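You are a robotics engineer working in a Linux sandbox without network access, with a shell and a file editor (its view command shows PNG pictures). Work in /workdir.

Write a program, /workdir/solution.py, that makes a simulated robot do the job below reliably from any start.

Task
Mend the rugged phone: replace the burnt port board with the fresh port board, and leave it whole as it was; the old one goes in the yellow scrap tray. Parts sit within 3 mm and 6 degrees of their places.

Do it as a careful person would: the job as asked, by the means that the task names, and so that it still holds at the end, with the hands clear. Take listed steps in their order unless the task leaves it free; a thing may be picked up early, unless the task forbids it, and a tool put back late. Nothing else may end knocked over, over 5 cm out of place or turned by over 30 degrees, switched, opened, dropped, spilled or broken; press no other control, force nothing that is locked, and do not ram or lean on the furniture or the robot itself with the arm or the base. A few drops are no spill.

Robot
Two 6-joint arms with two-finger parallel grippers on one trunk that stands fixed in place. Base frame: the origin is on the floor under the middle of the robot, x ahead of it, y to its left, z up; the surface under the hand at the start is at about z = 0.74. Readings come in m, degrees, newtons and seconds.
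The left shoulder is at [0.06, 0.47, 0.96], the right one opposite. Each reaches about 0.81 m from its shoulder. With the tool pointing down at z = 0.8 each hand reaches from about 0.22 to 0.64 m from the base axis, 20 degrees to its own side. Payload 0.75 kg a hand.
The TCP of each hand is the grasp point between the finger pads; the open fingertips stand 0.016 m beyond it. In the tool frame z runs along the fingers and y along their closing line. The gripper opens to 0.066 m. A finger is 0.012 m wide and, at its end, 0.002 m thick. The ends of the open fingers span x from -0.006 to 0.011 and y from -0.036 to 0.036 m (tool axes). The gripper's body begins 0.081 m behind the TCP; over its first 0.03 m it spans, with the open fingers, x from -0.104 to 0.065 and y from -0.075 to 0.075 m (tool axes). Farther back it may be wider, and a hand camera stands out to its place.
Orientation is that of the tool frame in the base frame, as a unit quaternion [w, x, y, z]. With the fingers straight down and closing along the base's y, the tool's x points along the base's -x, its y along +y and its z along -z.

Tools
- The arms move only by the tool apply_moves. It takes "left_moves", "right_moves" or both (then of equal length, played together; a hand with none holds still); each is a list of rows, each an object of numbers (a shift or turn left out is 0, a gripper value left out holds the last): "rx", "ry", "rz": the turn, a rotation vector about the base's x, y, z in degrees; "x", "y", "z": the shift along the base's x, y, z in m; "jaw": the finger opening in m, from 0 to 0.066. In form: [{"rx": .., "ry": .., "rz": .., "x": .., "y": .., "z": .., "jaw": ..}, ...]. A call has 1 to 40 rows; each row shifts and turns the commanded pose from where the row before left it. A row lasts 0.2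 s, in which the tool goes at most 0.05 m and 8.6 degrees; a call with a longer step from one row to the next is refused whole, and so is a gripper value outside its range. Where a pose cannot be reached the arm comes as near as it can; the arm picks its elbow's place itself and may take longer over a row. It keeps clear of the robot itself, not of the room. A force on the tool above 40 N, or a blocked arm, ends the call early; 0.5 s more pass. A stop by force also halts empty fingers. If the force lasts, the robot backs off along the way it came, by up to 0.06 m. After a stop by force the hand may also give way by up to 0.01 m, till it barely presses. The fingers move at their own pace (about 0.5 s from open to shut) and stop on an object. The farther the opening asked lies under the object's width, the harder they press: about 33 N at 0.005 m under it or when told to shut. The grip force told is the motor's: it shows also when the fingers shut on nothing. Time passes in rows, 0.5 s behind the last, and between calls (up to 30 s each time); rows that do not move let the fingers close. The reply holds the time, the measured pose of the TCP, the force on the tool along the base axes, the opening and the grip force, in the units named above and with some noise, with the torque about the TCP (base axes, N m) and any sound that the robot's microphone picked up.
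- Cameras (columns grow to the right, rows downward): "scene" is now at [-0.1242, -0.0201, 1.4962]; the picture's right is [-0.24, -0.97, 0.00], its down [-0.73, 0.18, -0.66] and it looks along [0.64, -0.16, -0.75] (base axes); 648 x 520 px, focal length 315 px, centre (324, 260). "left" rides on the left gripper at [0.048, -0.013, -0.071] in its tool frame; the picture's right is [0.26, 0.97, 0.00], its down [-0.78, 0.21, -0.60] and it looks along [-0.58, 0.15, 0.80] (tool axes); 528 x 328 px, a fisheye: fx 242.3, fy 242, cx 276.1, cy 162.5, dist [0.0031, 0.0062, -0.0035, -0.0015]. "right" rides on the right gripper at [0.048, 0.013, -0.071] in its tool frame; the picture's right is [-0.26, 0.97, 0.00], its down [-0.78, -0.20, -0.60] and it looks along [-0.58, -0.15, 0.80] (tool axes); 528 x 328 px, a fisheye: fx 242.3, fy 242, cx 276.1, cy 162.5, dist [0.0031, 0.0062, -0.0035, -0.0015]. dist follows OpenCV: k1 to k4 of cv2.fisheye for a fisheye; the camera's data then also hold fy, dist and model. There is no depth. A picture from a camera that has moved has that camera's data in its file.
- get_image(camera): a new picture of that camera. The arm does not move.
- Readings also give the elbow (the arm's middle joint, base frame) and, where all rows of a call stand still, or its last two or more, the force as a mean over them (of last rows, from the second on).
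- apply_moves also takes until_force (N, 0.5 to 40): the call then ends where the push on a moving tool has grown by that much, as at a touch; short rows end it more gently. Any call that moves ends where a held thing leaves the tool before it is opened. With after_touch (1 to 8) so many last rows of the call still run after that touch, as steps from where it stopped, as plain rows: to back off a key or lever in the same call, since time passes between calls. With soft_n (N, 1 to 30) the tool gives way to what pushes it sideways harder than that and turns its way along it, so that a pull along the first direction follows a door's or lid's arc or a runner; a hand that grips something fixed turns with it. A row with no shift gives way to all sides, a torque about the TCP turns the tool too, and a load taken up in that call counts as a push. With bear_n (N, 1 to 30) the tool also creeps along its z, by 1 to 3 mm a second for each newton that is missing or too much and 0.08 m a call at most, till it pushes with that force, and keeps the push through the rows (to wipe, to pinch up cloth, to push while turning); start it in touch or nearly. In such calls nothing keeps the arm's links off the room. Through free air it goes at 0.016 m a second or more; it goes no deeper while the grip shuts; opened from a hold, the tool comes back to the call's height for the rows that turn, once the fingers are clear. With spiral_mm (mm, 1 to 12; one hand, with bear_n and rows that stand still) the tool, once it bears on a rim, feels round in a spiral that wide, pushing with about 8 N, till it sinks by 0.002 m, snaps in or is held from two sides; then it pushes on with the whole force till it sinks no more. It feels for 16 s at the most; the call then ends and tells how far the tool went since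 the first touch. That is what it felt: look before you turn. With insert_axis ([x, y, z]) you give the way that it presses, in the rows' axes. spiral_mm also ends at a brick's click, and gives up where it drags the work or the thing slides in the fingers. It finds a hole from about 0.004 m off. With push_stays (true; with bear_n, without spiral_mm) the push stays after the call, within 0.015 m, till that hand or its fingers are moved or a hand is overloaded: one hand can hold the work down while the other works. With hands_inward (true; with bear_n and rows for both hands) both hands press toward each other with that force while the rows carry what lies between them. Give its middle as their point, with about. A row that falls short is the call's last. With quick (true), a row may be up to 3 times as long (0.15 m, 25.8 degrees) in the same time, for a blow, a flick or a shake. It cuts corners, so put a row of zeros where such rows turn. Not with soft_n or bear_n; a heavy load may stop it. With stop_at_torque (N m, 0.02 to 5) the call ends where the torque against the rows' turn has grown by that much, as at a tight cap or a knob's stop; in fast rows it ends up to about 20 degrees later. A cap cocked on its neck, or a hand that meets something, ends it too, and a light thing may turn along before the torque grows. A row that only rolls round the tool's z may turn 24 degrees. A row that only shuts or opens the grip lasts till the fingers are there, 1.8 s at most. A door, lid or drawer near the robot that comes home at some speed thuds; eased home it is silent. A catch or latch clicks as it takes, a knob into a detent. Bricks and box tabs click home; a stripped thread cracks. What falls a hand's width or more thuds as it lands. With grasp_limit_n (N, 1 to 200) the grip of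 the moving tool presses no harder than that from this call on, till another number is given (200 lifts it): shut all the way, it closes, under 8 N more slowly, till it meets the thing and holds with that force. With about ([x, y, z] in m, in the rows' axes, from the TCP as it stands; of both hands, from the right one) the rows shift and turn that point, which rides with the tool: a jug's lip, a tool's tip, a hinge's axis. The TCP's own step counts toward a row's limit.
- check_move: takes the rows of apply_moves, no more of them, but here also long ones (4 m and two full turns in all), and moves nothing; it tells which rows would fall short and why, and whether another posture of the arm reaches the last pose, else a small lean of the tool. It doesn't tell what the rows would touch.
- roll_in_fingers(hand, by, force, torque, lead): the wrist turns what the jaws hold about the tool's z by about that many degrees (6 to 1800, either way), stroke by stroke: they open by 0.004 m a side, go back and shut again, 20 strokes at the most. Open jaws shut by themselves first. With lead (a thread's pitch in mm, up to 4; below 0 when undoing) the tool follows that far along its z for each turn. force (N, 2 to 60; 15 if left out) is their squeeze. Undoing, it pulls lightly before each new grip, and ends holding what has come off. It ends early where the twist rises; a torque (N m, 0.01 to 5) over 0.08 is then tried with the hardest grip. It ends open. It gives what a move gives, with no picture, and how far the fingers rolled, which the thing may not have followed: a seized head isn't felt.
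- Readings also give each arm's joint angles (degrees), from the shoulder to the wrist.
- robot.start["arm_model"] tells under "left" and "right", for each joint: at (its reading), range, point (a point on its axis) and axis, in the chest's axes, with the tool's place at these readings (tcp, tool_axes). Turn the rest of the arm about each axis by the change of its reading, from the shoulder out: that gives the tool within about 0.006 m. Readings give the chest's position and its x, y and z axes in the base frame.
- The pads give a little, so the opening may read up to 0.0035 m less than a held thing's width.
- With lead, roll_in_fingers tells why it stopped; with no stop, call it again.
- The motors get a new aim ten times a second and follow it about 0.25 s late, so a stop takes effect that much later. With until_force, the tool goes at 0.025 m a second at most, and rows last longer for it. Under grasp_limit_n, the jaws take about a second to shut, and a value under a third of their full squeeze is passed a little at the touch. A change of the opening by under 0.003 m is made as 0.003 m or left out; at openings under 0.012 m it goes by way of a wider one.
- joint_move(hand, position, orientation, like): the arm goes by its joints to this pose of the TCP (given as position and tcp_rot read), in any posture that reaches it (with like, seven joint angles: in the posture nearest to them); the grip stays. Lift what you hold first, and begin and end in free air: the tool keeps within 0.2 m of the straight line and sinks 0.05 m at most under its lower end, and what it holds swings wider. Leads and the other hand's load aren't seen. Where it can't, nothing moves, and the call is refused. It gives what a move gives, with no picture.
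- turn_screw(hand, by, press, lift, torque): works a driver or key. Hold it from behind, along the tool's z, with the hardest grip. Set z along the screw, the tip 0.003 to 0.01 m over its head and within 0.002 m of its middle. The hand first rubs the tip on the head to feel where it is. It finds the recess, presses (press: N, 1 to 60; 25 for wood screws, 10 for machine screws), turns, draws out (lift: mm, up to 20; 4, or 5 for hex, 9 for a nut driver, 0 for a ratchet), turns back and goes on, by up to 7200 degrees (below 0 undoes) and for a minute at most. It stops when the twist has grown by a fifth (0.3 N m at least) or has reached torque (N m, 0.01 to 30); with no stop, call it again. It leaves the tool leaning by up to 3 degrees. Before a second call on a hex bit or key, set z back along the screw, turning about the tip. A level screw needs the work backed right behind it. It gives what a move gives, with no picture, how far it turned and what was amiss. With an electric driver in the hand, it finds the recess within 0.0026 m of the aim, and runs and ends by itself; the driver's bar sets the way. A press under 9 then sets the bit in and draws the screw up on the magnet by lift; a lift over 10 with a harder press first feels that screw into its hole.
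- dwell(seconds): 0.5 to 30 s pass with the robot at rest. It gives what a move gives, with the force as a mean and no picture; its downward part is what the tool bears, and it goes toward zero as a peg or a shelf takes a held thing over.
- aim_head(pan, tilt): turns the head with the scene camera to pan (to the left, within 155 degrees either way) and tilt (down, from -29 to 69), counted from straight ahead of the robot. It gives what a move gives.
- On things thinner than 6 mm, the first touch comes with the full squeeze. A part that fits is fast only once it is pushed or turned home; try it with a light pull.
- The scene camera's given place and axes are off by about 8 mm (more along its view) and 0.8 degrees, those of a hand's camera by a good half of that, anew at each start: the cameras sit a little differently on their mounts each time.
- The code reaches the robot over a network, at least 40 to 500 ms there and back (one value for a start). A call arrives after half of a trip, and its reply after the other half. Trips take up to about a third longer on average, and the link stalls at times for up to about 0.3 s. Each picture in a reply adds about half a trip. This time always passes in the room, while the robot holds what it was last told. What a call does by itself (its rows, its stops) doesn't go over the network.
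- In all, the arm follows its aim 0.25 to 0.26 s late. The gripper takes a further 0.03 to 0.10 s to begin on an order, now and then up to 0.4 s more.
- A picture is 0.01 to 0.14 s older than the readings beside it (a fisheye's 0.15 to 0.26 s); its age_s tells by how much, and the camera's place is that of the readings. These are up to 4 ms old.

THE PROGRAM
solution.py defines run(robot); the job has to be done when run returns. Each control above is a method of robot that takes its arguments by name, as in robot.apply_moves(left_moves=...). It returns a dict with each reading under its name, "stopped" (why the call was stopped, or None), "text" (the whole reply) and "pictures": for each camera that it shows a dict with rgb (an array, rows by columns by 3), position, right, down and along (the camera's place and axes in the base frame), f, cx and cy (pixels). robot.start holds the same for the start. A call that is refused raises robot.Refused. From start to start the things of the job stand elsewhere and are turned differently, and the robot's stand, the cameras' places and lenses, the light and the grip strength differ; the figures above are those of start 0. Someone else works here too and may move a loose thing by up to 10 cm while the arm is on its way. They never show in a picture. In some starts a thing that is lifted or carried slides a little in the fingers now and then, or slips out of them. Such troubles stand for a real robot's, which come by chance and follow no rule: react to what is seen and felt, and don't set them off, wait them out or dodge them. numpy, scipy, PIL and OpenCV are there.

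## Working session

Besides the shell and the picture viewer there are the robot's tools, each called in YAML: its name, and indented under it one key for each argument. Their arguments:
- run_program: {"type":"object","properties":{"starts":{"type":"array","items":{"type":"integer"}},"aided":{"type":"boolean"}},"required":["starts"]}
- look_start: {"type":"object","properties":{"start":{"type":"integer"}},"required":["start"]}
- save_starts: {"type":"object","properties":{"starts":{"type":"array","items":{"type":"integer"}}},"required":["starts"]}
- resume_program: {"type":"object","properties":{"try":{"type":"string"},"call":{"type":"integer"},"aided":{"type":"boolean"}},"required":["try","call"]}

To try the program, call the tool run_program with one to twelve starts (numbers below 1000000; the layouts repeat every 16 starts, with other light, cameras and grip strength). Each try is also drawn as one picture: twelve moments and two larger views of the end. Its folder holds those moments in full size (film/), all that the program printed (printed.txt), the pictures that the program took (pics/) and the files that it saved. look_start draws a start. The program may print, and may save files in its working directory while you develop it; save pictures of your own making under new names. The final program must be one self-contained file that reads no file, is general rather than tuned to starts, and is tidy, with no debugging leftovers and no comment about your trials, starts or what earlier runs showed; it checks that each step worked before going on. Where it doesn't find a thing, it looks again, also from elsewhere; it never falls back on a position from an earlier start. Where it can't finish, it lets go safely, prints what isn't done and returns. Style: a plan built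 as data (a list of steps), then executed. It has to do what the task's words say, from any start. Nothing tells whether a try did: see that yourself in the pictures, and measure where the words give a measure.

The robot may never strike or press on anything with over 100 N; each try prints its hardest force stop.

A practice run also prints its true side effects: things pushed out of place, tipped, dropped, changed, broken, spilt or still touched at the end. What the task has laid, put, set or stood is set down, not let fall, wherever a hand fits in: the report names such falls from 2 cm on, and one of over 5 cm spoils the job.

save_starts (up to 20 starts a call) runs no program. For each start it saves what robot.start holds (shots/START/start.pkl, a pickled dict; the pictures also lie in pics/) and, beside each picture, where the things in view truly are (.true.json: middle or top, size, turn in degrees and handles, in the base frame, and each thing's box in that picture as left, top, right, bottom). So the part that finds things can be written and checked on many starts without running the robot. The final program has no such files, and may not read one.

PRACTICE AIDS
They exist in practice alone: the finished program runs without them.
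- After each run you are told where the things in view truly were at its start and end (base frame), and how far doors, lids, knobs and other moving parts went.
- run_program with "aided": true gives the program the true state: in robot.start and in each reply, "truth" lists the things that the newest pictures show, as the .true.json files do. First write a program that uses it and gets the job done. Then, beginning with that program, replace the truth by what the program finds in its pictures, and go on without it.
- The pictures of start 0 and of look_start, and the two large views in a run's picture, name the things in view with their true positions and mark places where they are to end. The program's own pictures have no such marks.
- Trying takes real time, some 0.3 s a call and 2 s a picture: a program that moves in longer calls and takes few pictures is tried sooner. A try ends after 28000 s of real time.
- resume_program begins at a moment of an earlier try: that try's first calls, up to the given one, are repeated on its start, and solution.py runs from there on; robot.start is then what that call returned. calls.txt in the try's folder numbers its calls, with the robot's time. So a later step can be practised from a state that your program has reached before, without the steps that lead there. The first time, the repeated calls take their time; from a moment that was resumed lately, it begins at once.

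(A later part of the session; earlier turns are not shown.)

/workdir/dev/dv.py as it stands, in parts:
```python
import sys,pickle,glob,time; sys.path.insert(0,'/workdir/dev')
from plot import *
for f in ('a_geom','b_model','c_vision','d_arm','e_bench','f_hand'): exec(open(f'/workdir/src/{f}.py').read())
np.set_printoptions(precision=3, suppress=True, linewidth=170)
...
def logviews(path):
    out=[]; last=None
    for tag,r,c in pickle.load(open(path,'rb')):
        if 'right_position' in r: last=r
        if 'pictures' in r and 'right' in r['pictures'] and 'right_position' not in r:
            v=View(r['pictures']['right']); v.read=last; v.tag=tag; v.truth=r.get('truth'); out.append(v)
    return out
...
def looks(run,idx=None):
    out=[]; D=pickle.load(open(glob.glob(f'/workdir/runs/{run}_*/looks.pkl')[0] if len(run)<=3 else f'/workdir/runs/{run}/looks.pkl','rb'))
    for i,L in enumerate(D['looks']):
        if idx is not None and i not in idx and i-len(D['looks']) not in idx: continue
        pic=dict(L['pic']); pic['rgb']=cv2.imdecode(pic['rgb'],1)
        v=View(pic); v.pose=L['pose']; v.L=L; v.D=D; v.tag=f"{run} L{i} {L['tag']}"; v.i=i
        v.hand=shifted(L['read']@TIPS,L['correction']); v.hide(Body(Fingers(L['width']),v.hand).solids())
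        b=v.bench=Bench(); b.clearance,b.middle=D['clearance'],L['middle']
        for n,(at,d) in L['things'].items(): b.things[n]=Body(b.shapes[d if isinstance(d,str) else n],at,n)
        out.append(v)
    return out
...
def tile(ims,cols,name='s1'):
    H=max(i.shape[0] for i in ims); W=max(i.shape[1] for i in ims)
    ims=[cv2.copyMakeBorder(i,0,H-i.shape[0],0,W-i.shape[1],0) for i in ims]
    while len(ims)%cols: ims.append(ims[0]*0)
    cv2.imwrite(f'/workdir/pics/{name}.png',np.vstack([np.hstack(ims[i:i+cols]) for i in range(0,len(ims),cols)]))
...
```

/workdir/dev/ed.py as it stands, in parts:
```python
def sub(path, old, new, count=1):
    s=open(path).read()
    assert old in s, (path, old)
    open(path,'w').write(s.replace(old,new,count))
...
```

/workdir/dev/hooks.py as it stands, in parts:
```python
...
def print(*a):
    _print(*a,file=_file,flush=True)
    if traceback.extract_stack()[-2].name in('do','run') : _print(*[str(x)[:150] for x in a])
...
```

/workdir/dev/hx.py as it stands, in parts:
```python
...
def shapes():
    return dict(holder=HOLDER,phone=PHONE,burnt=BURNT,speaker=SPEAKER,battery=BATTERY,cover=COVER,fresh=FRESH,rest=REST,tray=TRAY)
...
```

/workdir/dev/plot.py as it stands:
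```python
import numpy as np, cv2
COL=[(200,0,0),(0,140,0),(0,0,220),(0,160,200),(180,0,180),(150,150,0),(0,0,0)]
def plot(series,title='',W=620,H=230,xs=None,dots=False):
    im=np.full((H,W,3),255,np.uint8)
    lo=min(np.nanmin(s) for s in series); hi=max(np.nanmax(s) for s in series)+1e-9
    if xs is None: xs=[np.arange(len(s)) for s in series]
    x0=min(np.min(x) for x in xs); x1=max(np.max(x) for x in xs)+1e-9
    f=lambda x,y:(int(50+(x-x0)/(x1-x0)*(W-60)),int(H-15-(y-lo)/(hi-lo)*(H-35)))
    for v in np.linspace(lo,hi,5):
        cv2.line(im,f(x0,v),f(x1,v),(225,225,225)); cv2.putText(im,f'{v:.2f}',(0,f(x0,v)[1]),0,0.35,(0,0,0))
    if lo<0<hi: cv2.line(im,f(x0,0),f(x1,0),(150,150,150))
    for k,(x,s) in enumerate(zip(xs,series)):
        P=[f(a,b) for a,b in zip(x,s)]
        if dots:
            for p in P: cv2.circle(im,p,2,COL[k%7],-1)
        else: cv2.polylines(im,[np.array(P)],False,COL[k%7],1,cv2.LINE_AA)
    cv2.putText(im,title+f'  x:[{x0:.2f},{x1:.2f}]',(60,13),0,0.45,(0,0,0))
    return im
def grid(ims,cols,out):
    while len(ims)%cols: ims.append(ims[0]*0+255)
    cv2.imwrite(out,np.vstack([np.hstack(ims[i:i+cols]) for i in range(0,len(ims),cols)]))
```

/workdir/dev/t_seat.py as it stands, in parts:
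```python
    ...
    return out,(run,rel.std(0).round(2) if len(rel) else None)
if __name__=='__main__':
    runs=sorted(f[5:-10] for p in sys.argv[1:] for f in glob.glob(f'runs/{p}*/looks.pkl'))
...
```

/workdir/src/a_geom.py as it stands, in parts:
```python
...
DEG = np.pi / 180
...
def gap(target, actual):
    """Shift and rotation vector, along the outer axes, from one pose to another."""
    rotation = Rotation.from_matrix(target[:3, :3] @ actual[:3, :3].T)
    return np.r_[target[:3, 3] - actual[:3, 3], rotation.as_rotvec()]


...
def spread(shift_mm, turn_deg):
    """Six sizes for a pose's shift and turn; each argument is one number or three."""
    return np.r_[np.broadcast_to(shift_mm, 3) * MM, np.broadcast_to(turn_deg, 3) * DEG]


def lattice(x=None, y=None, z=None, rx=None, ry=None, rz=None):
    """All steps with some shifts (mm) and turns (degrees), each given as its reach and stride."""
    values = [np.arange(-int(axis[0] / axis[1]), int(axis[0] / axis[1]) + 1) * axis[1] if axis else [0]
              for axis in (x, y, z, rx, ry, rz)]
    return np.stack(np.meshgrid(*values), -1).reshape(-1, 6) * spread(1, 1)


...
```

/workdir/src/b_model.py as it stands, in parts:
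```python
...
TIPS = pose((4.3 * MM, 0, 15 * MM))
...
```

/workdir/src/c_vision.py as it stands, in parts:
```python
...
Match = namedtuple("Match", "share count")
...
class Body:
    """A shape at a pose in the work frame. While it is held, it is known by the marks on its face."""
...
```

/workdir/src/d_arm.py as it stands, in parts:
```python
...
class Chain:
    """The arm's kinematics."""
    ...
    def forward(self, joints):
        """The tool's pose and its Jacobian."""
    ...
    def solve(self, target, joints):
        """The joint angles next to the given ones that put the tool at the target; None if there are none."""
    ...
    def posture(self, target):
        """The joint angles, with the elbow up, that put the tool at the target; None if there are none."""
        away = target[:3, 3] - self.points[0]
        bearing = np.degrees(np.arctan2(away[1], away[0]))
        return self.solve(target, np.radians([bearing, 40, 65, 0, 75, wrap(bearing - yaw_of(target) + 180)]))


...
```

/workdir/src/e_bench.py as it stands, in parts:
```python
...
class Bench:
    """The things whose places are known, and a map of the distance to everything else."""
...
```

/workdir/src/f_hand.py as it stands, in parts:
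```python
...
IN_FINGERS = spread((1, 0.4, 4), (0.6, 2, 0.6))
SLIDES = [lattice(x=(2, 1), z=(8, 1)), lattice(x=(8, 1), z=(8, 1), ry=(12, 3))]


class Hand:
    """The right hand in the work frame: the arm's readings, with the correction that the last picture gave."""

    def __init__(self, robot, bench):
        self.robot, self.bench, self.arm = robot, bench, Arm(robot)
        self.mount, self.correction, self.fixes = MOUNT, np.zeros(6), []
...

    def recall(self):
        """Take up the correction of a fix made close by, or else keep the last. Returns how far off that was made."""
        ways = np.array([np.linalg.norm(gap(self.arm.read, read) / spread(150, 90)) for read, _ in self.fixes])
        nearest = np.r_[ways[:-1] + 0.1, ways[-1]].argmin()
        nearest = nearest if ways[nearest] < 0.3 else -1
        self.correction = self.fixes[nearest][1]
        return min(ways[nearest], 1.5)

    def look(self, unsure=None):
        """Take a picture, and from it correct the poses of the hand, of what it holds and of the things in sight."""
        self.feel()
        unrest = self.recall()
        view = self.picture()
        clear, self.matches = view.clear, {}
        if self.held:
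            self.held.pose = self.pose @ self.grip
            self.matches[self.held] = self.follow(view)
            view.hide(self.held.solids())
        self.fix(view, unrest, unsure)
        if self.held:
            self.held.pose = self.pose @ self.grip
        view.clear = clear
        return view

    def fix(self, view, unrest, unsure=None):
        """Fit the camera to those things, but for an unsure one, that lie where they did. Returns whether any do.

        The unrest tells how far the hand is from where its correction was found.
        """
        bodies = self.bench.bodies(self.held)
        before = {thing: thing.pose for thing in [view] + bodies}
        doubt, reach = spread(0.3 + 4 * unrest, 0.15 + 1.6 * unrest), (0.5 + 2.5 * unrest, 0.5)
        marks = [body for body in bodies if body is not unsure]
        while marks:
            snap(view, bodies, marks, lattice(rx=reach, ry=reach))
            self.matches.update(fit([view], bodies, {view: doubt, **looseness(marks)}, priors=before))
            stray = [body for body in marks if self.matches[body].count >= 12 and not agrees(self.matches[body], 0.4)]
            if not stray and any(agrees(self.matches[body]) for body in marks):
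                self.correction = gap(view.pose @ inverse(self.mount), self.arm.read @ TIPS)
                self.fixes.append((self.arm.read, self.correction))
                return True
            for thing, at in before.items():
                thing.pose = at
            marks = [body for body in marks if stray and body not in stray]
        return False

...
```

View /workdir/pics/s1.png

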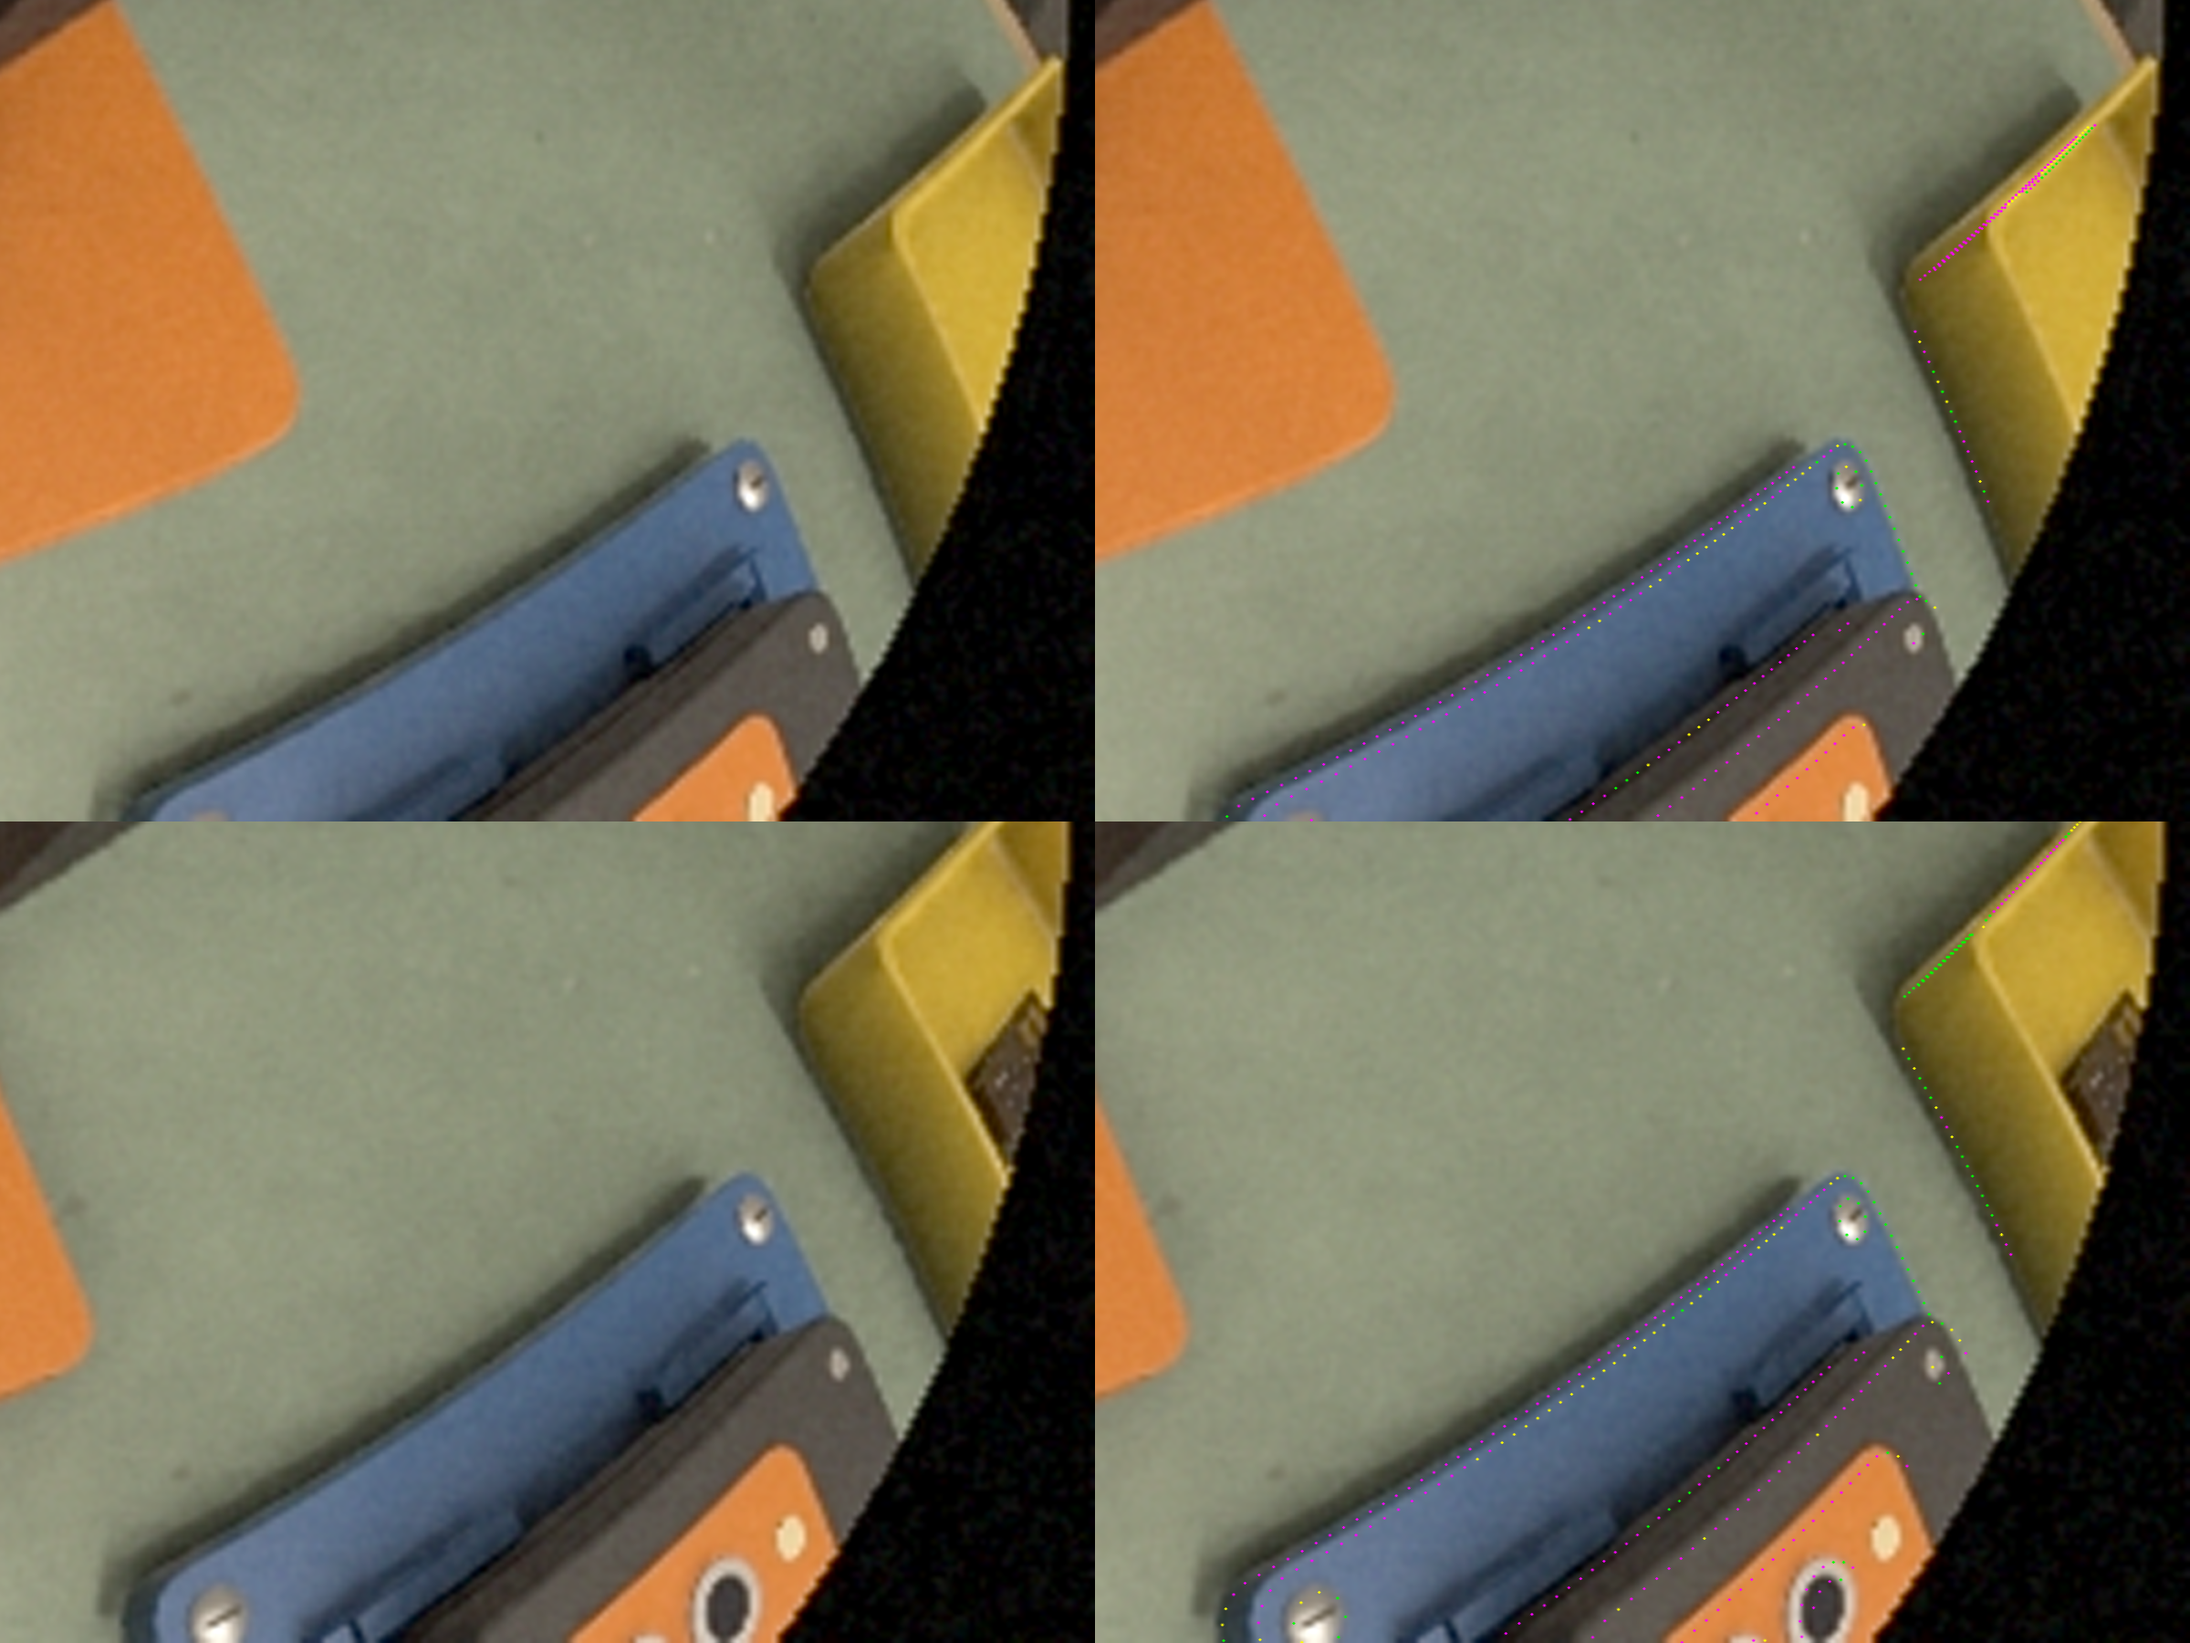

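```bash
cd /workdir && ls -d runs/*/looks.pkl | sed 's/runs\///;s/_start.*//' | uniq -c | tr '\n' ';' ; cat > /tmp/cs.py <<'E'
import sys,glob,pickle,numpy as np
np.set_printoptions(precision=1,suppress=True,linewidth=200)
S=np.r_[[1e-3]*3,[np.pi/180]*3]
allv=[]
for f in sorted(glob.glob('/workdir/runs/0[3-6]*/looks.pkl')):
    n=int(f.split('/')[-2][:3])
    if n<38: continue
    try: L=pickle.load(open(f,'rb'))['looks']
    except Exception: continue
    if len(L)<60: continue
    C=np.array([l['correction'] for l in L])/S; med=np.median(C,0); D=C-med
    allv.append(D)
    bad=[(i,L[i]['tag']) for i in range(len(L)) if np.linalg.norm(D[i,3:5])>2.2 or abs(D[i,2])>4]
    if bad: print(f.split('/')[-2],len(L),med,len(bad),[ (i,t,D[i]) for i,t in bad[:2]])
D=np.vstack(allv); print(len(allv),'std',D.std(0),'\n90%',np.percentile(abs(D),90,axis=0),'\n99%',np.percentile(abs(D),99,axis=0))
E
python3 /tmp/cs.py | cut -c1-260 | tail -40
```

```text
      1 022;      1 023;      1 024;      1 025;      1 026;      1 027;      4 028;      8 029;      2 030;      6 031;      4 032;      1 033;      4 034;      6 035;     12 036;      1 038;      1 039;      4 040;      2 041;      3 042;      6 044;      6 046;      6 047;      6 048;     11 049;      2 052;      3 053;      3 054;      1 055;      1 056;      1 057;      4 058;      1 060;048_start9 184 [-11.5   3.1   0.5   0.7   3.8  -2.2] 5 [(77, 'scrap', array([ 9.4, -7.1, -0.5, -1.1, -3. , -2.2])), (78, 'set_down', array([ 9.9, -7.5,  0. , -1.3, -3.1, -2.2]))]
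049_start55 91 [-0.4 11.8  0.9  3.8 -2.  -1.1] 7 [(13, 'set_down', array([ 0.9, -0.5, -1. , -2.1, -1.7, -0.1])), (78, 'take', array([ 1.3, -1.4, -1. , -2.3, -1.8, -0.2]))]
052_start2 211 [10.4  0.8 -1.4 -1.6 -1.   5.6] 22 [(40, 'tumble', array([ 3.8,  1.4,  4.1, -1.9,  2.7, -1.1])), (50, 'turn_over', array([ 0.4,  2.8,  3.6, -2.7,  0. , -1. ]))]
052_start7 210 [10.3  6.9  1.3  3.6 -1.8 -2. ] 30 [(35, 'pick_up', array([ 6.5, -6.3, -0.5, -2.5, -0.8, -2.1])), (36, 'pick_up', array([ 6.5, -6.5, -0.5, -2.6, -0.8, -2. ]))]
053_start2 88 [10.2  0.8 -1.2 -1.9 -0.8  5.7] 5 [(40, 'tumble', array([-9.2,  1.7,  5.6, -0.3,  1.2, -0.2])), (52, 'turn_over', array([ 0.2,  2.3,  3.5, -2.2, -0.3, -0.7]))]
054_start13 71 [ 4.7 -4.7  0.4 -0.9 -0.5 -2. ] 9 [(60, 'tumble', array([-5. ,  5.8, -0.9,  1.8,  2.3,  1.9])), (61, 'find', array([-4.8,  5.1,  0.4,  1.7,  1.9,  1.6]))]
054_start2 251 [10.4  0.6 -1.  -2.2 -0.8  5.6] 13 [(12, 'lower', array([-3.6,  1.5, -2.9,  2.2,  0.4, -0.2])), (40, 'tumble', array([ 0.1,  4.3,  3. , -2.3,  0.5, -0.8]))]
054_start3 227 [ 9.7  4.4  0.   2.2  0.5 -2.3] 14 [(25, 'pick_up', array([-0.6,  0.1, -0.7,  1.4,  1.7,  0.7])), (26, 'pick_up', array([-0.7,  0.2, -0.9,  1.5,  1.7,  0.6]))]
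060_start95 144 [ 3.  -2.1 -2.1 -0.7  0.9  2.9] 63 [(10, 'lay_aside', array([ 0.7,  0.2, -9.1,  6.2,  0.9,  0.3])), (11, 'lower', array([-0.8,  1.4, -8.8,  6.6,  1.3,  0.1]))]
37 std [1.4 1.6 1.4 0.9 0.5 0.4] 
90% [2.1 2.3 1.9 1.1 0.8 0.6] 
99% [5.3 7.  5.1 5.7 1.7 1.6]
```

```bash
cd /workdir && cat > /tmp/cj.py <<'E'
exec(open('/workdir/dev/dv.py').read())
np.set_printoptions(precision=1,suppress=True,linewidth=200)
S=spread(1,1)
def skew(v): return np.array([[0,-v[2],v[1]],[v[2],0,-v[0]],[-v[1],v[0],0]])
data=[]
for f in sorted(glob.glob('/workdir/runs/0[3-6]*/looks.pkl')):
    n=int(f.split('/')[-2][:3])
    if n<35: continue
    try: D=pickle.load(open(f,'rb')); L=D['looks']
    except Exception: continue
    if len(L)<60 or 'model' not in D: continue
    ch=Chain({'arm_model':D['model'],'chest position':[0,0,0.96]})
    R=[]
    for l in L:
        q=ch.posture(l['read'])
        if q is None: continue
        T,J=ch.forward(q); tips=(T@TIPS)[:3,3]
        J=np.vstack([J[:3]-skew(tips-T[:3,3])@J[3:],J[3:]])
        R.append((l['read'],l['correction'],J,l['tag'],q))
    data.append((f.split('/')[-2],R))
pickle.dump(data,open('/tmp/cj.pkl','wb')); print(len(data))
E
python3 /tmp/cj.py
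cat > /tmp/cj2.py <<'E'
exec(open('/workdir/dev/dv.py').read())
np.set_printoptions(precision=2,suppress=True,linewidth=200)
S=spread(1,1); data=pickle.load(open('/tmp/cj.pkl','rb'))
def feats(read,J):
    R=read[:3,:3]; Z=np.zeros((3,3))
    return np.hstack([J*1.5*DEG, np.block([[R,Z],[Z,R]])*spread(1,0.4), np.eye(6)*spread(8,1)])/S[:,None]
E0=[];E1=[];names=[]
for name,R in data:
    if '060' in name: continue
    for i in range(1,len(R)):
        ways=np.array([np.linalg.norm(gap(R[i][0],r[0])/spread(150,90)) for r in R[:i]])
        if ways.min()<0.6: continue
        E0.append((R[i][1]-R[i-1][1])/S)
        A=np.vstack([feats(r[0],r[2]) for r in R[:i]]); y=np.concatenate([r[1]/S for r in R[:i]]); w=np.tile(1/np.r_[[1.5]*3,[.6]*3],i)
        x=np.linalg.solve((A*w[:,None]).T@(A*w[:,None])+np.eye(A.shape[1]),A.T@(y*w*w))
        E1.append(R[i][1]/S-feats(R[i][0],R[i][2])@x); names.append((name,i,R[i][3]))
for E in (np.array(E0),np.array(E1)): print(len(E),'rms',np.sqrt((E**2).mean(0)),'95%',np.percentile(abs(E),95,axis=0),'max',abs(E).max(0))
E1=np.array(E1)
for k in np.argsort(-np.linalg.norm(E1/[2,2,2,1,1,1],axis=1))[:10]: print(names[k],E0[k],E1[k])
E
python3 /tmp/cj2.py
```

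```text
53
417 rms [1.82 1.82 1.4  0.78 0.7  0.49] 95% [4.06 3.8  3.04 1.52 1.26 1.07] max [9.32 6.88 7.89 4.37 4.28 2.46]
417 rms [1.23 1.46 1.09 0.38 0.44 0.26] 95% [2.2  2.64 2.28 0.62 0.75 0.47] max [11.36 13.76  7.91  3.04  3.54  2.85]
('052_start7', 40, 'tumble') [0. 0. 0. 0. 0. 0.] [ 7.95 13.76  7.91  3.04 -3.54 -0.47]
('053_start2', 40, 'tumble') [-8.99  2.22  7.11 -2.08  1.22  0.25] [-11.36  -2.91   3.12   1.07   0.53   0.44]
('052_start7', 152, 'pick_up') [-2.08 -0.88 -0.32 -0.2   0.61  0.35] [-3.61  5.37  2.73  1.7   0.31  1.4 ]
('052_start2', 72, 'tumble') [-6.23  4.07  3.59 -2.28 -2.89  2.13] [-4.7   0.14  0.78  0.88 -0.39  2.85]
('036_start41', 2, 'take') [-1.79  3.75 -1.97  1.57 -0.26  0.64] [ 1.06  7.52 -0.67  0.33 -0.13  0.12]
('036_start41', 8, 'lay_aside') [-1.41 -0.18 -4.17  3.73  0.14 -0.34] [ 0.56 -1.48 -4.6   2.89  0.51 -0.31]
('054_start3', 64, 'pick_up') [-1.04  1.86  0.75 -0.13  1.37  0.24] [-1.11  1.59  3.32 -1.4   1.99 -0.59]
('036_start41', 1, 'find') [ 1.82 -2.85  0.09 -1.09 -0.05 -1.07] [ 0.03 -5.48  0.64 -0.45  0.72 -0.54]
('049_start61', 4, 'take') [-2.43 -1.99 -3.04 -1.3   0.52 -0.32] [-0.42  4.94 -1.32 -0.16  0.18 -0.11]
('054_start3', 10, 'lay_aside') [ 1.12 -2.52  3.77 -0.1   1.85 -0.77] [ 1.16 -1.26  2.13  0.76  1.81 -0.12]
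```

```bash
cd /workdir && cp -r src old/src9_copy 2>/dev/null; rm -rf old/src9_copy; cat dev/ed.py; cat > dev/replay.py <<'E'
"""Replay the looks of a logged run through the present Hand.look: usage replay.py run [first last] ; prints corrections."""
import sys
exec(open('/workdir/dev/dv.py').read())
np.set_printoptions(precision=1,suppress=True,linewidth=200)
S=spread(1,1)
def replay(run,first=0,last=10**6,verbose=True,skip=()):
    D=pickle.load(open(f'/workdir/runs/{run}/looks.pkl','rb')); LL=D['looks']
    class R: pass
    r=R(); h=Hand.__new__(Hand); h.robot=r; b=h.bench=Bench(); b.middle=LL[0]['middle']
    a=h.arm=R(); a.chain=Chain({'arm_model':D['model'],'chest position':[0,0,0.96]})
    h.fixes=[]; h.mount=LL[0]['mount']; h.matches={}; out=[]
    for i,L in enumerate(LL[:last+1]):
        if i in skip: continue
        a.read,a.width=L['read'],L['width']; a.joints=a.chain.posture(a.read)
        if a.joints is None: continue
        a.jacobian=a.chain.forward(a.joints)[1]
        if i<first or i==0:
            h.correction=L['correction']
            h.note_fix() if hasattr(h,'note_fix') else h.fixes.append((a.read,h.correction))
            continue
        pic=dict(L['pic']); pic['rgb']=cv2.imdecode(pic['rgb'],1); r.get_image=lambda camera:{'pictures':{'right':pic}}
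        b.things={n:Body(b.shapes[d if isinstance(d,str) else n],at,n) for n,(at,d) in L['things'].items()}
        h.held=b.things.get(L['held']); h.grip=L['grip']; h.follow=lambda v:Match(0,0); h.feel=lambda:None
        unsure=b.things.get(UNSURE.get(run)) if L['tag']=='examine' else None
        h.look(unsure=unsure)
        M=[m for m in h.matches.values() if m.count>=12]; share=sum(m.share*m.count for m in M)/max(sum(m.count for m in M),1)
        out.append((i,L['tag'],h.correction/S,L['correction']/S,share))
        if verbose: print(i,L['tag'],h.correction/S,'was',L['correction']/S,' '.join(f'{t.name[:4]}:{m.share:.2f}/{m.count}' for t,m in h.matches.items() if m.count>=12))
    return out
UNSURE={'060_start95':'cover'}
if __name__=='__main__':
    replay(sys.argv[1],*map(int,sys.argv[2:4]))
E
python3 dev/replay.py 060_start95 9 14 | cut -c1-200
```

```text
def sub(path, old, new, count=1):
    s=open(path).read()
    assert old in s, (path, old)
    open(path,'w').write(s.replace(old,new,count))
A,B,C,D,E,F,G=[f'/workdir/src/{n}.py' for n in 'a_geom b_model c_vision d_arm e_bench f_hand g_job'.split()]
9 pick_up [ 2.7 -1.1 -1.  -1.1  0.3  3. ] was [ 2.7 -1.1 -1.  -1.1  0.2  3. ] hold:0.99/100 phon:0.87/199 tray:0.17/12
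10 lay_aside [ 3.6 -2.3 -9.7  5.3  1.4  3.1] was [  3.7  -1.9 -11.2   5.4   1.8   3.2] hold:0.82/144 phon:0.87/84 tray:0.91/111
11 lower [ 2.5 -1.  -9.5  5.7  1.8  2.9] was [  2.2  -0.7 -10.9   5.8   2.2   3. ] hold:0.68/128 phon:0.95/20 tray:0.79/14
12 lower [ 2.5 -0.3 -9.6  5.9  1.8  2.8] was [  2.2   0.1 -11.1   6.    2.2   2.9] hold:0.84/120
13 set_down [ 3.6 -3.7 -8.6  5.   1.6  3.3] was [  3.1  -3.4 -10.4   5.    2.    3.4] hold:0.54/135 phon:0.85/54 cove:0.54/296 tray:0.47/74
14 pick_up [ 3.  -0.8 -0.6 -0.9  1.1  2.7] was [ 3.  -0.8 -0.7 -0.9  1.1  2.7] hold:0.99/181 phon:0.85/569 batt:0.82/206 spea:0.59/56 burn:0.86/58 tray:0.77/31 boar:1.00/21
```

```bash
cd /workdir && cat > /tmp/cj3.py <<'E'
exec(open('/workdir/dev/dv.py').read())
np.set_printoptions(precision=2,suppress=True,linewidth=200)
S=spread(1,1); data=[d for d in pickle.load(open('/tmp/cj.pkl','rb')) if d[0][:3] not in('060',)]
def skew(v): return np.array([[0,-v[2],v[1]],[v[2],0,-v[0]],[-v[1],v[0],0]])
cases=[]
for name,R in data:
    for i in range(1,len(R)):
        ways=np.array([np.linalg.norm(gap(R[i][0],r[0])/spread(150,90)) for r in R[:i]])
        if ways.min()>0.3 and R[i][3]!='tumble': cases.append((name,R,i,ways))
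def test(tag,feats,mode,noise=(1.5,.6)):
    E=[]
    for name,R,i,ways in cases:
        A=np.vstack([feats(r[0],r[2]) for r in R[:i]]); y=np.concatenate([r[1]/S for r in R[:i]]); w=np.tile(1/np.repeat(noise,3),i)
        x=np.linalg.solve((A*w[:,None]).T@(A*w[:,None])+np.eye(A.shape[1]),A.T@(y*w*w))
        p=feats(R[i][0],R[i][2])@x
        k={'last':i-1,'near':ways.argmin()}.get(mode)
        if k is not None: p=p+R[k][1]/S-feats(R[k][0],R[k][2])@x
        E.append(R[i][1]/S-p)
    E=np.array(E); print(tag,mode,len(E),'rms',np.sqrt((E**2).mean(0)),'95%',np.percentile(abs(E),95,axis=0))
Z=np.zeros((3,3))
f0=lambda T,J:np.eye(6)*spread(8,3)/S[:,None]
f1=lambda T,J:np.hstack([J*1.5*DEG,np.eye(6)*spread(8,1)])/S[:,None]
f2=lambda T,J:np.hstack([J*1.5*DEG,np.kron(np.eye(2),T[:3,:3])*spread(1,.4),np.eye(6)*spread(8,1)])/S[:,None]
f3=lambda T,J:np.hstack([J*1.5*DEG,np.kron(np.eye(2),T[:3,:3])*spread(3,.4),np.eye(6)*spread(8,.3)])/S[:,None]
f4=lambda T,J:np.hstack([J*1.*DEG,np.kron(np.eye(2),T[:3,:3])*spread(2,.5),np.eye(6)*spread(10,1)])/S[:,None]
f5=lambda T,J:np.hstack([J*2.5*DEG,np.kron(np.eye(2),T[:3,:3])*spread(2,.5),np.eye(6)*spread(10,1)])/S[:,None]
for tag,f in zip('012345',(f0,f1,f2,f3,f4,f5)):
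    for mode in ('pure','last','near'): test(tag,f,mode)
test('2 fine',f2,'near',(.7,.3)); test('2 fine',f2,'pure',(.7,.3)); test('2 coarse',f2,'near',(3,1.2))
E
python3 /tmp/cj3.py
```

```text
0 pure 729 rms [1.54 1.64 1.19 0.6  0.57 0.42] 95% [3.12 3.54 2.47 1.21 1.15 0.85]
0 last 729 rms [1.66 1.7  1.26 0.67 0.61 0.47] 95% [3.56 3.42 2.96 1.4  1.22 0.99]
0 near 729 rms [1.59 1.63 1.26 0.61 0.57 0.45] 95% [3.31 3.28 2.76 1.37 1.22 0.95]
1 pure 729 rms [1.02 1.11 0.97 0.31 0.37 0.22] 95% [1.88 2.23 2.   0.6  0.68 0.38]
1 last 729 rms [1.12 1.19 1.01 0.34 0.38 0.26] 95% [1.95 2.3  2.08 0.68 0.7  0.47]
1 near 729 rms [1.17 1.14 1.   0.32 0.43 0.27] 95% [1.97 2.32 1.9  0.59 0.75 0.45]
2 pure 729 rms [1.   1.1  0.96 0.32 0.38 0.22] 95% [2.05 2.11 2.   0.57 0.72 0.38]
2 last 729 rms [1.11 1.14 0.99 0.33 0.39 0.25] 95% [2.   2.26 2.03 0.61 0.73 0.46]
2 near 729 rms [1.16 1.13 0.98 0.33 0.44 0.27] 95% [2.   2.28 1.93 0.58 0.77 0.45]
3 pure 729 rms [1.2  1.16 0.96 0.3  0.38 0.22] 95% [2.43 2.3  2.01 0.54 0.73 0.37]
3 last 729 rms [1.27 1.18 0.99 0.32 0.38 0.25] 95% [2.37 2.35 2.01 0.59 0.76 0.44]
3 near 729 rms [1.32 1.19 0.98 0.31 0.44 0.26] 95% [2.37 2.4  1.93 0.55 0.79 0.42]
4 pure 729 rms [1.05 1.03 0.96 0.33 0.4  0.24] 95% [2.09 1.98 2.06 0.59 0.76 0.42]
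4 last 729 rms [1.15 1.03 0.99 0.35 0.41 0.26] 95% [1.99 2.17 2.1  0.69 0.77 0.49]
4 near 729 rms [1.2  1.08 0.99 0.35 0.45 0.28] 95% [2.01 2.33 1.99 0.65 0.83 0.5 ]
5 pure 729 rms [1.07 1.12 0.97 0.31 0.38 0.2 ] 95% [2.17 2.13 2.02 0.54 0.7  0.32]
5 last 729 rms [1.16 1.14 1.   0.32 0.38 0.24] 95% [2.12 2.16 2.06 0.6  0.73 0.45]
5 near 729 rms [1.21 1.16 0.98 0.32 0.43 0.26] 95% [2.13 2.34 1.99 0.59 0.76 0.43]
2 fine near 729 rms [1.21 1.1  0.99 0.34 0.44 0.27] 95% [2.16 2.33 1.93 0.62 0.82 0.44]
2 fine pure 729 rms [1.07 1.03 0.97 0.33 0.39 0.21] 95% [2.1  1.95 2.04 0.65 0.73 0.35]
2 coarse near 729 rms [1.18 1.2  0.99 0.34 0.44 0.28] 95% [1.98 2.29 1.98 0.65 0.78 0.49]
```

```bash
cd /workdir && python3 - <<'E'
exec(open('dev/ed.py').read())
sub(F,'''    def recall(self):
        """Take up the correction of a fix made close by, or else keep the last. Returns how far off that was made."""
        ways = np.array([np.linalg.norm(gap(self.arm.read, read) / spread(150, 90)) for read, _ in self.fixes])
        nearest = np.r_[ways[:-1] + 0.1, ways[-1]].argmin()
        nearest = nearest if ways[nearest] < 0.3 else -1
        self.correction = self.fixes[nearest][1]
        return min(ways[nearest], 1.5)
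''','''    def causes(self):
        """How likely errors of the joints, and of the work frame, would show in the correction at this posture."""
        return np.c_[self.arm.jacobian * JOINT_ERROR, np.diag(FRAME_ERROR)]

    def note_fix(self):
        self.fixes.append(Fix(self.arm.read, self.causes(), self.correction))

    def foresee(self):
        """Take up the correction that the fixes so far lead one to expect. Returns how far off the last was made."""
        causes = np.vstack([fix.causes / FIX_SCATTER[:, None] for fix in self.fixes])
        found = np.concatenate([fix.correction / FIX_SCATTER for fix in self.fixes])
        errors, last = np.linalg.solve(causes.T @ causes + np.eye(12), causes.T @ found), self.fixes[-1]
        way = np.linalg.norm(gap(self.arm.read, last.read) / spread(150, 90))
        self.correction = self.causes() @ errors + max(1 - way ** 2, 0) * (last.correction - last.causes @ errors)
        return min(way, 1.5)
''')
sub(F,"unrest = self.recall()","unrest = self.foresee()")
sub(F,"                self.fixes.append((self.arm.read, self.correction))\n","                self.note_fix()\n")
sub(F,"spread(0.3 + 4 * unrest, 0.15 + 1.6 * unrest)","spread(0.3 + DA * unrest, 0.15 + DB * unrest)")
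sub(F,'''lattice(x=(8, 1), z=(8, 1), ry=(12, 3))]
''','''lattice(x=(8, 1), z=(8, 1), ry=(12, 3))]
JOINT_ERROR = 1.5 * DEG
FRAME_ERROR = spread(8, 1)
FIX_SCATTER = spread(1.5, 0.6)
DA, DB = 0.4, 0.1

Fix = namedtuple("Fix", "read causes correction")
''')
E
cat > /tmp/r1.py <<'E'
__name__='x'
exec(open('/workdir/dev/replay.py').read())
for DA,DB in ((1.0,0.35),(0.4,0.1),(0.15,0.0)):
    print(DA,DB); replay('060_start95',9,14); replay('060_start95',81,84,skip=(10,11,12,13))
E
python3 /tmp/r1.py | cut -c1-200
```

```text
1.0 0.35
9 pick_up [ 2.7 -1.2 -1.  -1.1  0.2  3. ] was [ 2.7 -1.1 -1.  -1.1  0.2  3. ] hold:0.99/100 phon:0.87/197 tray:0.17/12
10 lay_aside [ 0.2  1.6 -1.3 -0.2  0.8  2.9] was [  3.7  -1.9 -11.2   5.4   1.8   3.2] hold:0.55/139 phon:0.72/79 tray:0.93/134
11 lower [ 0.   0.9 -0.8 -0.4  1.2  2.8] was [  2.2  -0.7 -10.9   5.8   2.2   3. ] hold:0.52/126 phon:0.78/18
12 lower [-0.1  1.  -0.7 -0.4  1.3  2.8] was [  2.2   0.1 -11.1   6.    2.2   2.9] hold:0.52/118
13 set_down [ 1.5  0.8 -0.5 -0.5  1.1  3.1] was [  3.1  -3.4 -10.4   5.    2.    3.4] hold:0.51/130 phon:0.41/59 cove:0.92/313 tray:0.45/20
14 pick_up [ 2.8 -0.6 -0.6 -1.   1.   2.7] was [ 3.  -0.8 -0.7 -0.9  1.1  2.7] hold:0.99/181 phon:0.86/570 batt:0.82/206 spea:0.59/56 burn:0.86/58 tray:0.77/31 boar:1.00/21
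81 pick_up [ 1.8  1.5 -0.8 -0.9  1.5  2.8] was [  3.4  -2.1 -11.2   5.4   1.9   3.1] hold:0.54/149 phon:0.78/125 cove:0.98/318 tray:0.98/97
82 find [ 2.2 -0.1 -0.9 -0.7  1.   2.9] was [ 3.4 -1.3 -3.   0.   1.2  3.1] hold:0.93/169 phon:0.89/379 batt:0.91/67
83 examine [ 2.1  0.9 -0.9 -0.2  1.1  3. ] was [  3.2  -2.5 -11.2   5.3   1.9   3.2] hold:0.51/148 phon:0.84/128 tray:0.96/98
84 examine [ 1.9 -0.8 -0.8 -0.8  1.4  2.8] was [ 1.8 -4.8 -6.8  2.5  2.2  2.6] hold:0.98/149 phon:0.85/312 batt:1.00/23 burn:0.65/86 tray:0.93/106
0.4 0.1
9 pick_up [ 2.7 -1.2 -1.  -1.1  0.2  3. ] was [ 2.7 -1.1 -1.  -1.1  0.2  3. ] hold:0.99/100 phon:0.87/197 tray:0.17/12
10 lay_aside [ 0.4  1.6 -0.7 -0.4  0.8  2.8] was [  3.7  -1.9 -11.2   5.4   1.8   3.2] hold:0.53/139 phon:0.69/80 tray:0.89/136
11 lower [ 0.4  0.9 -0.3 -0.6  1.1  2.8] was [  2.2  -0.7 -10.9   5.8   2.2   3. ] hold:0.51/126 phon:0.70/20
12 lower [ 0.3  1.  -0.3 -0.6  1.1  2.8] was [  2.2   0.1 -11.1   6.    2.2   2.9] hold:0.50/117
13 set_down [ 1.2  0.7 -0.4 -0.7  1.1  3. ] was [  3.1  -3.4 -10.4   5.    2.    3.4] hold:0.49/130 phon:0.42/60 cove:0.92/313 tray:0.45/20
14 pick_up [ 2.6 -0.6 -0.6 -1.   0.8  2.6] was [ 3.  -0.8 -0.7 -0.9  1.1  2.7] hold:0.99/181 phon:0.85/569 batt:0.82/206 spea:0.58/55 burn:0.88/58 tray:0.77/31 boar:1.00/21
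81 pick_up [ 1.5  1.3 -0.7 -0.6  1.1  2.8] was [  3.4  -2.1 -11.2   5.4   1.9   3.1] hold:0.56/149 phon:0.80/126 cove:0.98/317 tray:0.99/95
82 find [ 2.1 -0.  -0.8 -0.7  1.   2.9] was [ 3.4 -1.3 -3.   0.   1.2  3.1] hold:0.93/169 phon:0.89/379 batt:0.91/67
83 examine [ 1.7  1.1 -0.6 -0.4  1.   3. ] was [  3.2  -2.5 -11.2   5.3   1.9   3.2] hold:0.51/148 phon:0.82/128 tray:0.96/98
84 examine [ 1.9 -0.6 -0.4 -0.8  1.3  2.9] was [ 1.8 -4.8 -6.8  2.5  2.2  2.6] hold:0.99/149 phon:0.85/314 batt:1.00/23 burn:0.63/86 tray:0.94/106
0.15 0.0
9 pick_up [ 2.7 -1.2 -1.  -1.1  0.2  3. ] was [ 2.7 -1.1 -1.  -1.1  0.2  3. ] hold:0.99/100 phon:0.87/197 tray:0.17/12
10 lay_aside [ 0.4  1.6 -0.5 -0.5  0.7  2.8] was [  3.7  -1.9 -11.2   5.4   1.8   3.2] hold:0.53/139 phon:0.69/80 tray:0.85/135
11 lower [ 0.7  0.9 -0.2 -0.7  1.   2.7] was [  2.2  -0.7 -10.9   5.8   2.2   3. ] hold:0.47/126 phon:0.75/20
12 lower [ 0.6  1.  -0.2 -0.7  1.   2.7] was [  2.2   0.1 -11.1   6.    2.2   2.9] hold:0.50/117
13 set_down [ 1.1  0.7 -0.3 -0.7  1.   3. ] was [  3.1  -3.4 -10.4   5.    2.    3.4] hold:0.49/130 phon:0.42/57 cove:0.90/313 tray:0.75/20
14 pick_up [ 2.4 -0.5 -0.6 -1.1  0.7  2.7] was [ 3.  -0.8 -0.7 -0.9  1.1  2.7] hold:0.99/181 phon:0.84/593 batt:0.83/206 spea:0.56/61 burn:0.83/65 tray:0.77/31 boar:1.00/21
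81 pick_up [ 1.4  1.3 -0.6 -0.4  1.   2.9] was [  3.4  -2.1 -11.2   5.4   1.9   3.1] hold:0.55/149 phon:0.81/126 cove:0.96/316 tray:0.96/94
82 find [ 2.1 -0.  -0.8 -0.7  1.   2.8] was [ 3.4 -1.3 -3.   0.   1.2  3.1] hold:0.93/169 phon:0.89/379 batt:0.91/67
83 examine [ 1.6  1.1 -0.6 -0.4  1.   3. ] was [  3.2  -2.5 -11.2   5.3   1.9   3.2] hold:0.49/148 phon:0.82/128 tray:0.96/98
84 examine [ 1.8 -0.5 -0.3 -0.9  1.2  2.9] was [ 1.8 -4.8 -6.8  2.5  2.2  2.6] hold:0.99/149 phon:0.85/313 batt:1.00/23 burn:0.63/86 tray:0.94/105
```

```bash
cd /workdir && ls old/src9 && sed -i "s#exec(open(f'/workdir/src/{f}.py').read())#exec(open(f'{os.environ.get(\"SRC\",\"/workdir/src\")}/{f}.py').read())#; s#^import sys,pickle#import os,sys,pickle#" dev/dv.py && sed -i 's/^DA, DB = .*/DA, DB = 0.7, 0.25/' src/f_hand.py && cat > /tmp/r2.py <<'E'
import sys,os
os.environ['OMP_NUM_THREADS']='1'
__name__='x'
exec(open('/workdir/dev/replay.py').read())
cv2.setNumThreads(1)
out={}
for run in '036_start41 048_start9 049_start55 052_start7 049_start61 054_start3 049_start53 049_start58'.split():
    out[run]=replay(run,0,110,verbose=False)
    pickle.dump(out,open(sys.argv[1],'wb'))
E
ls -d runs/049_* | tr '\n' ' '; export OMP_NUM_THREADS=1 OPENBLAS_NUM_THREADS=1; (SRC=/workdir/old/src9 timeout 560 python3 /tmp/r2.py /tmp/old.pkl &  timeout 560 python3 /tmp/r2.py /tmp/new.pkl; wait) 2>&1 | tail -5
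```

```text
a_geom.py
b_model.py
c_vision.py
d_arm.py
e_bench.py
f_hand.py
g_job.py
runs/049_start48 runs/049_start53 runs/049_start54 runs/049_start55 runs/049_start56 runs/049_start58 runs/049_start59 runs/049_start60 runs/049_start61 runs/049_start62 runs/049_start63 
```

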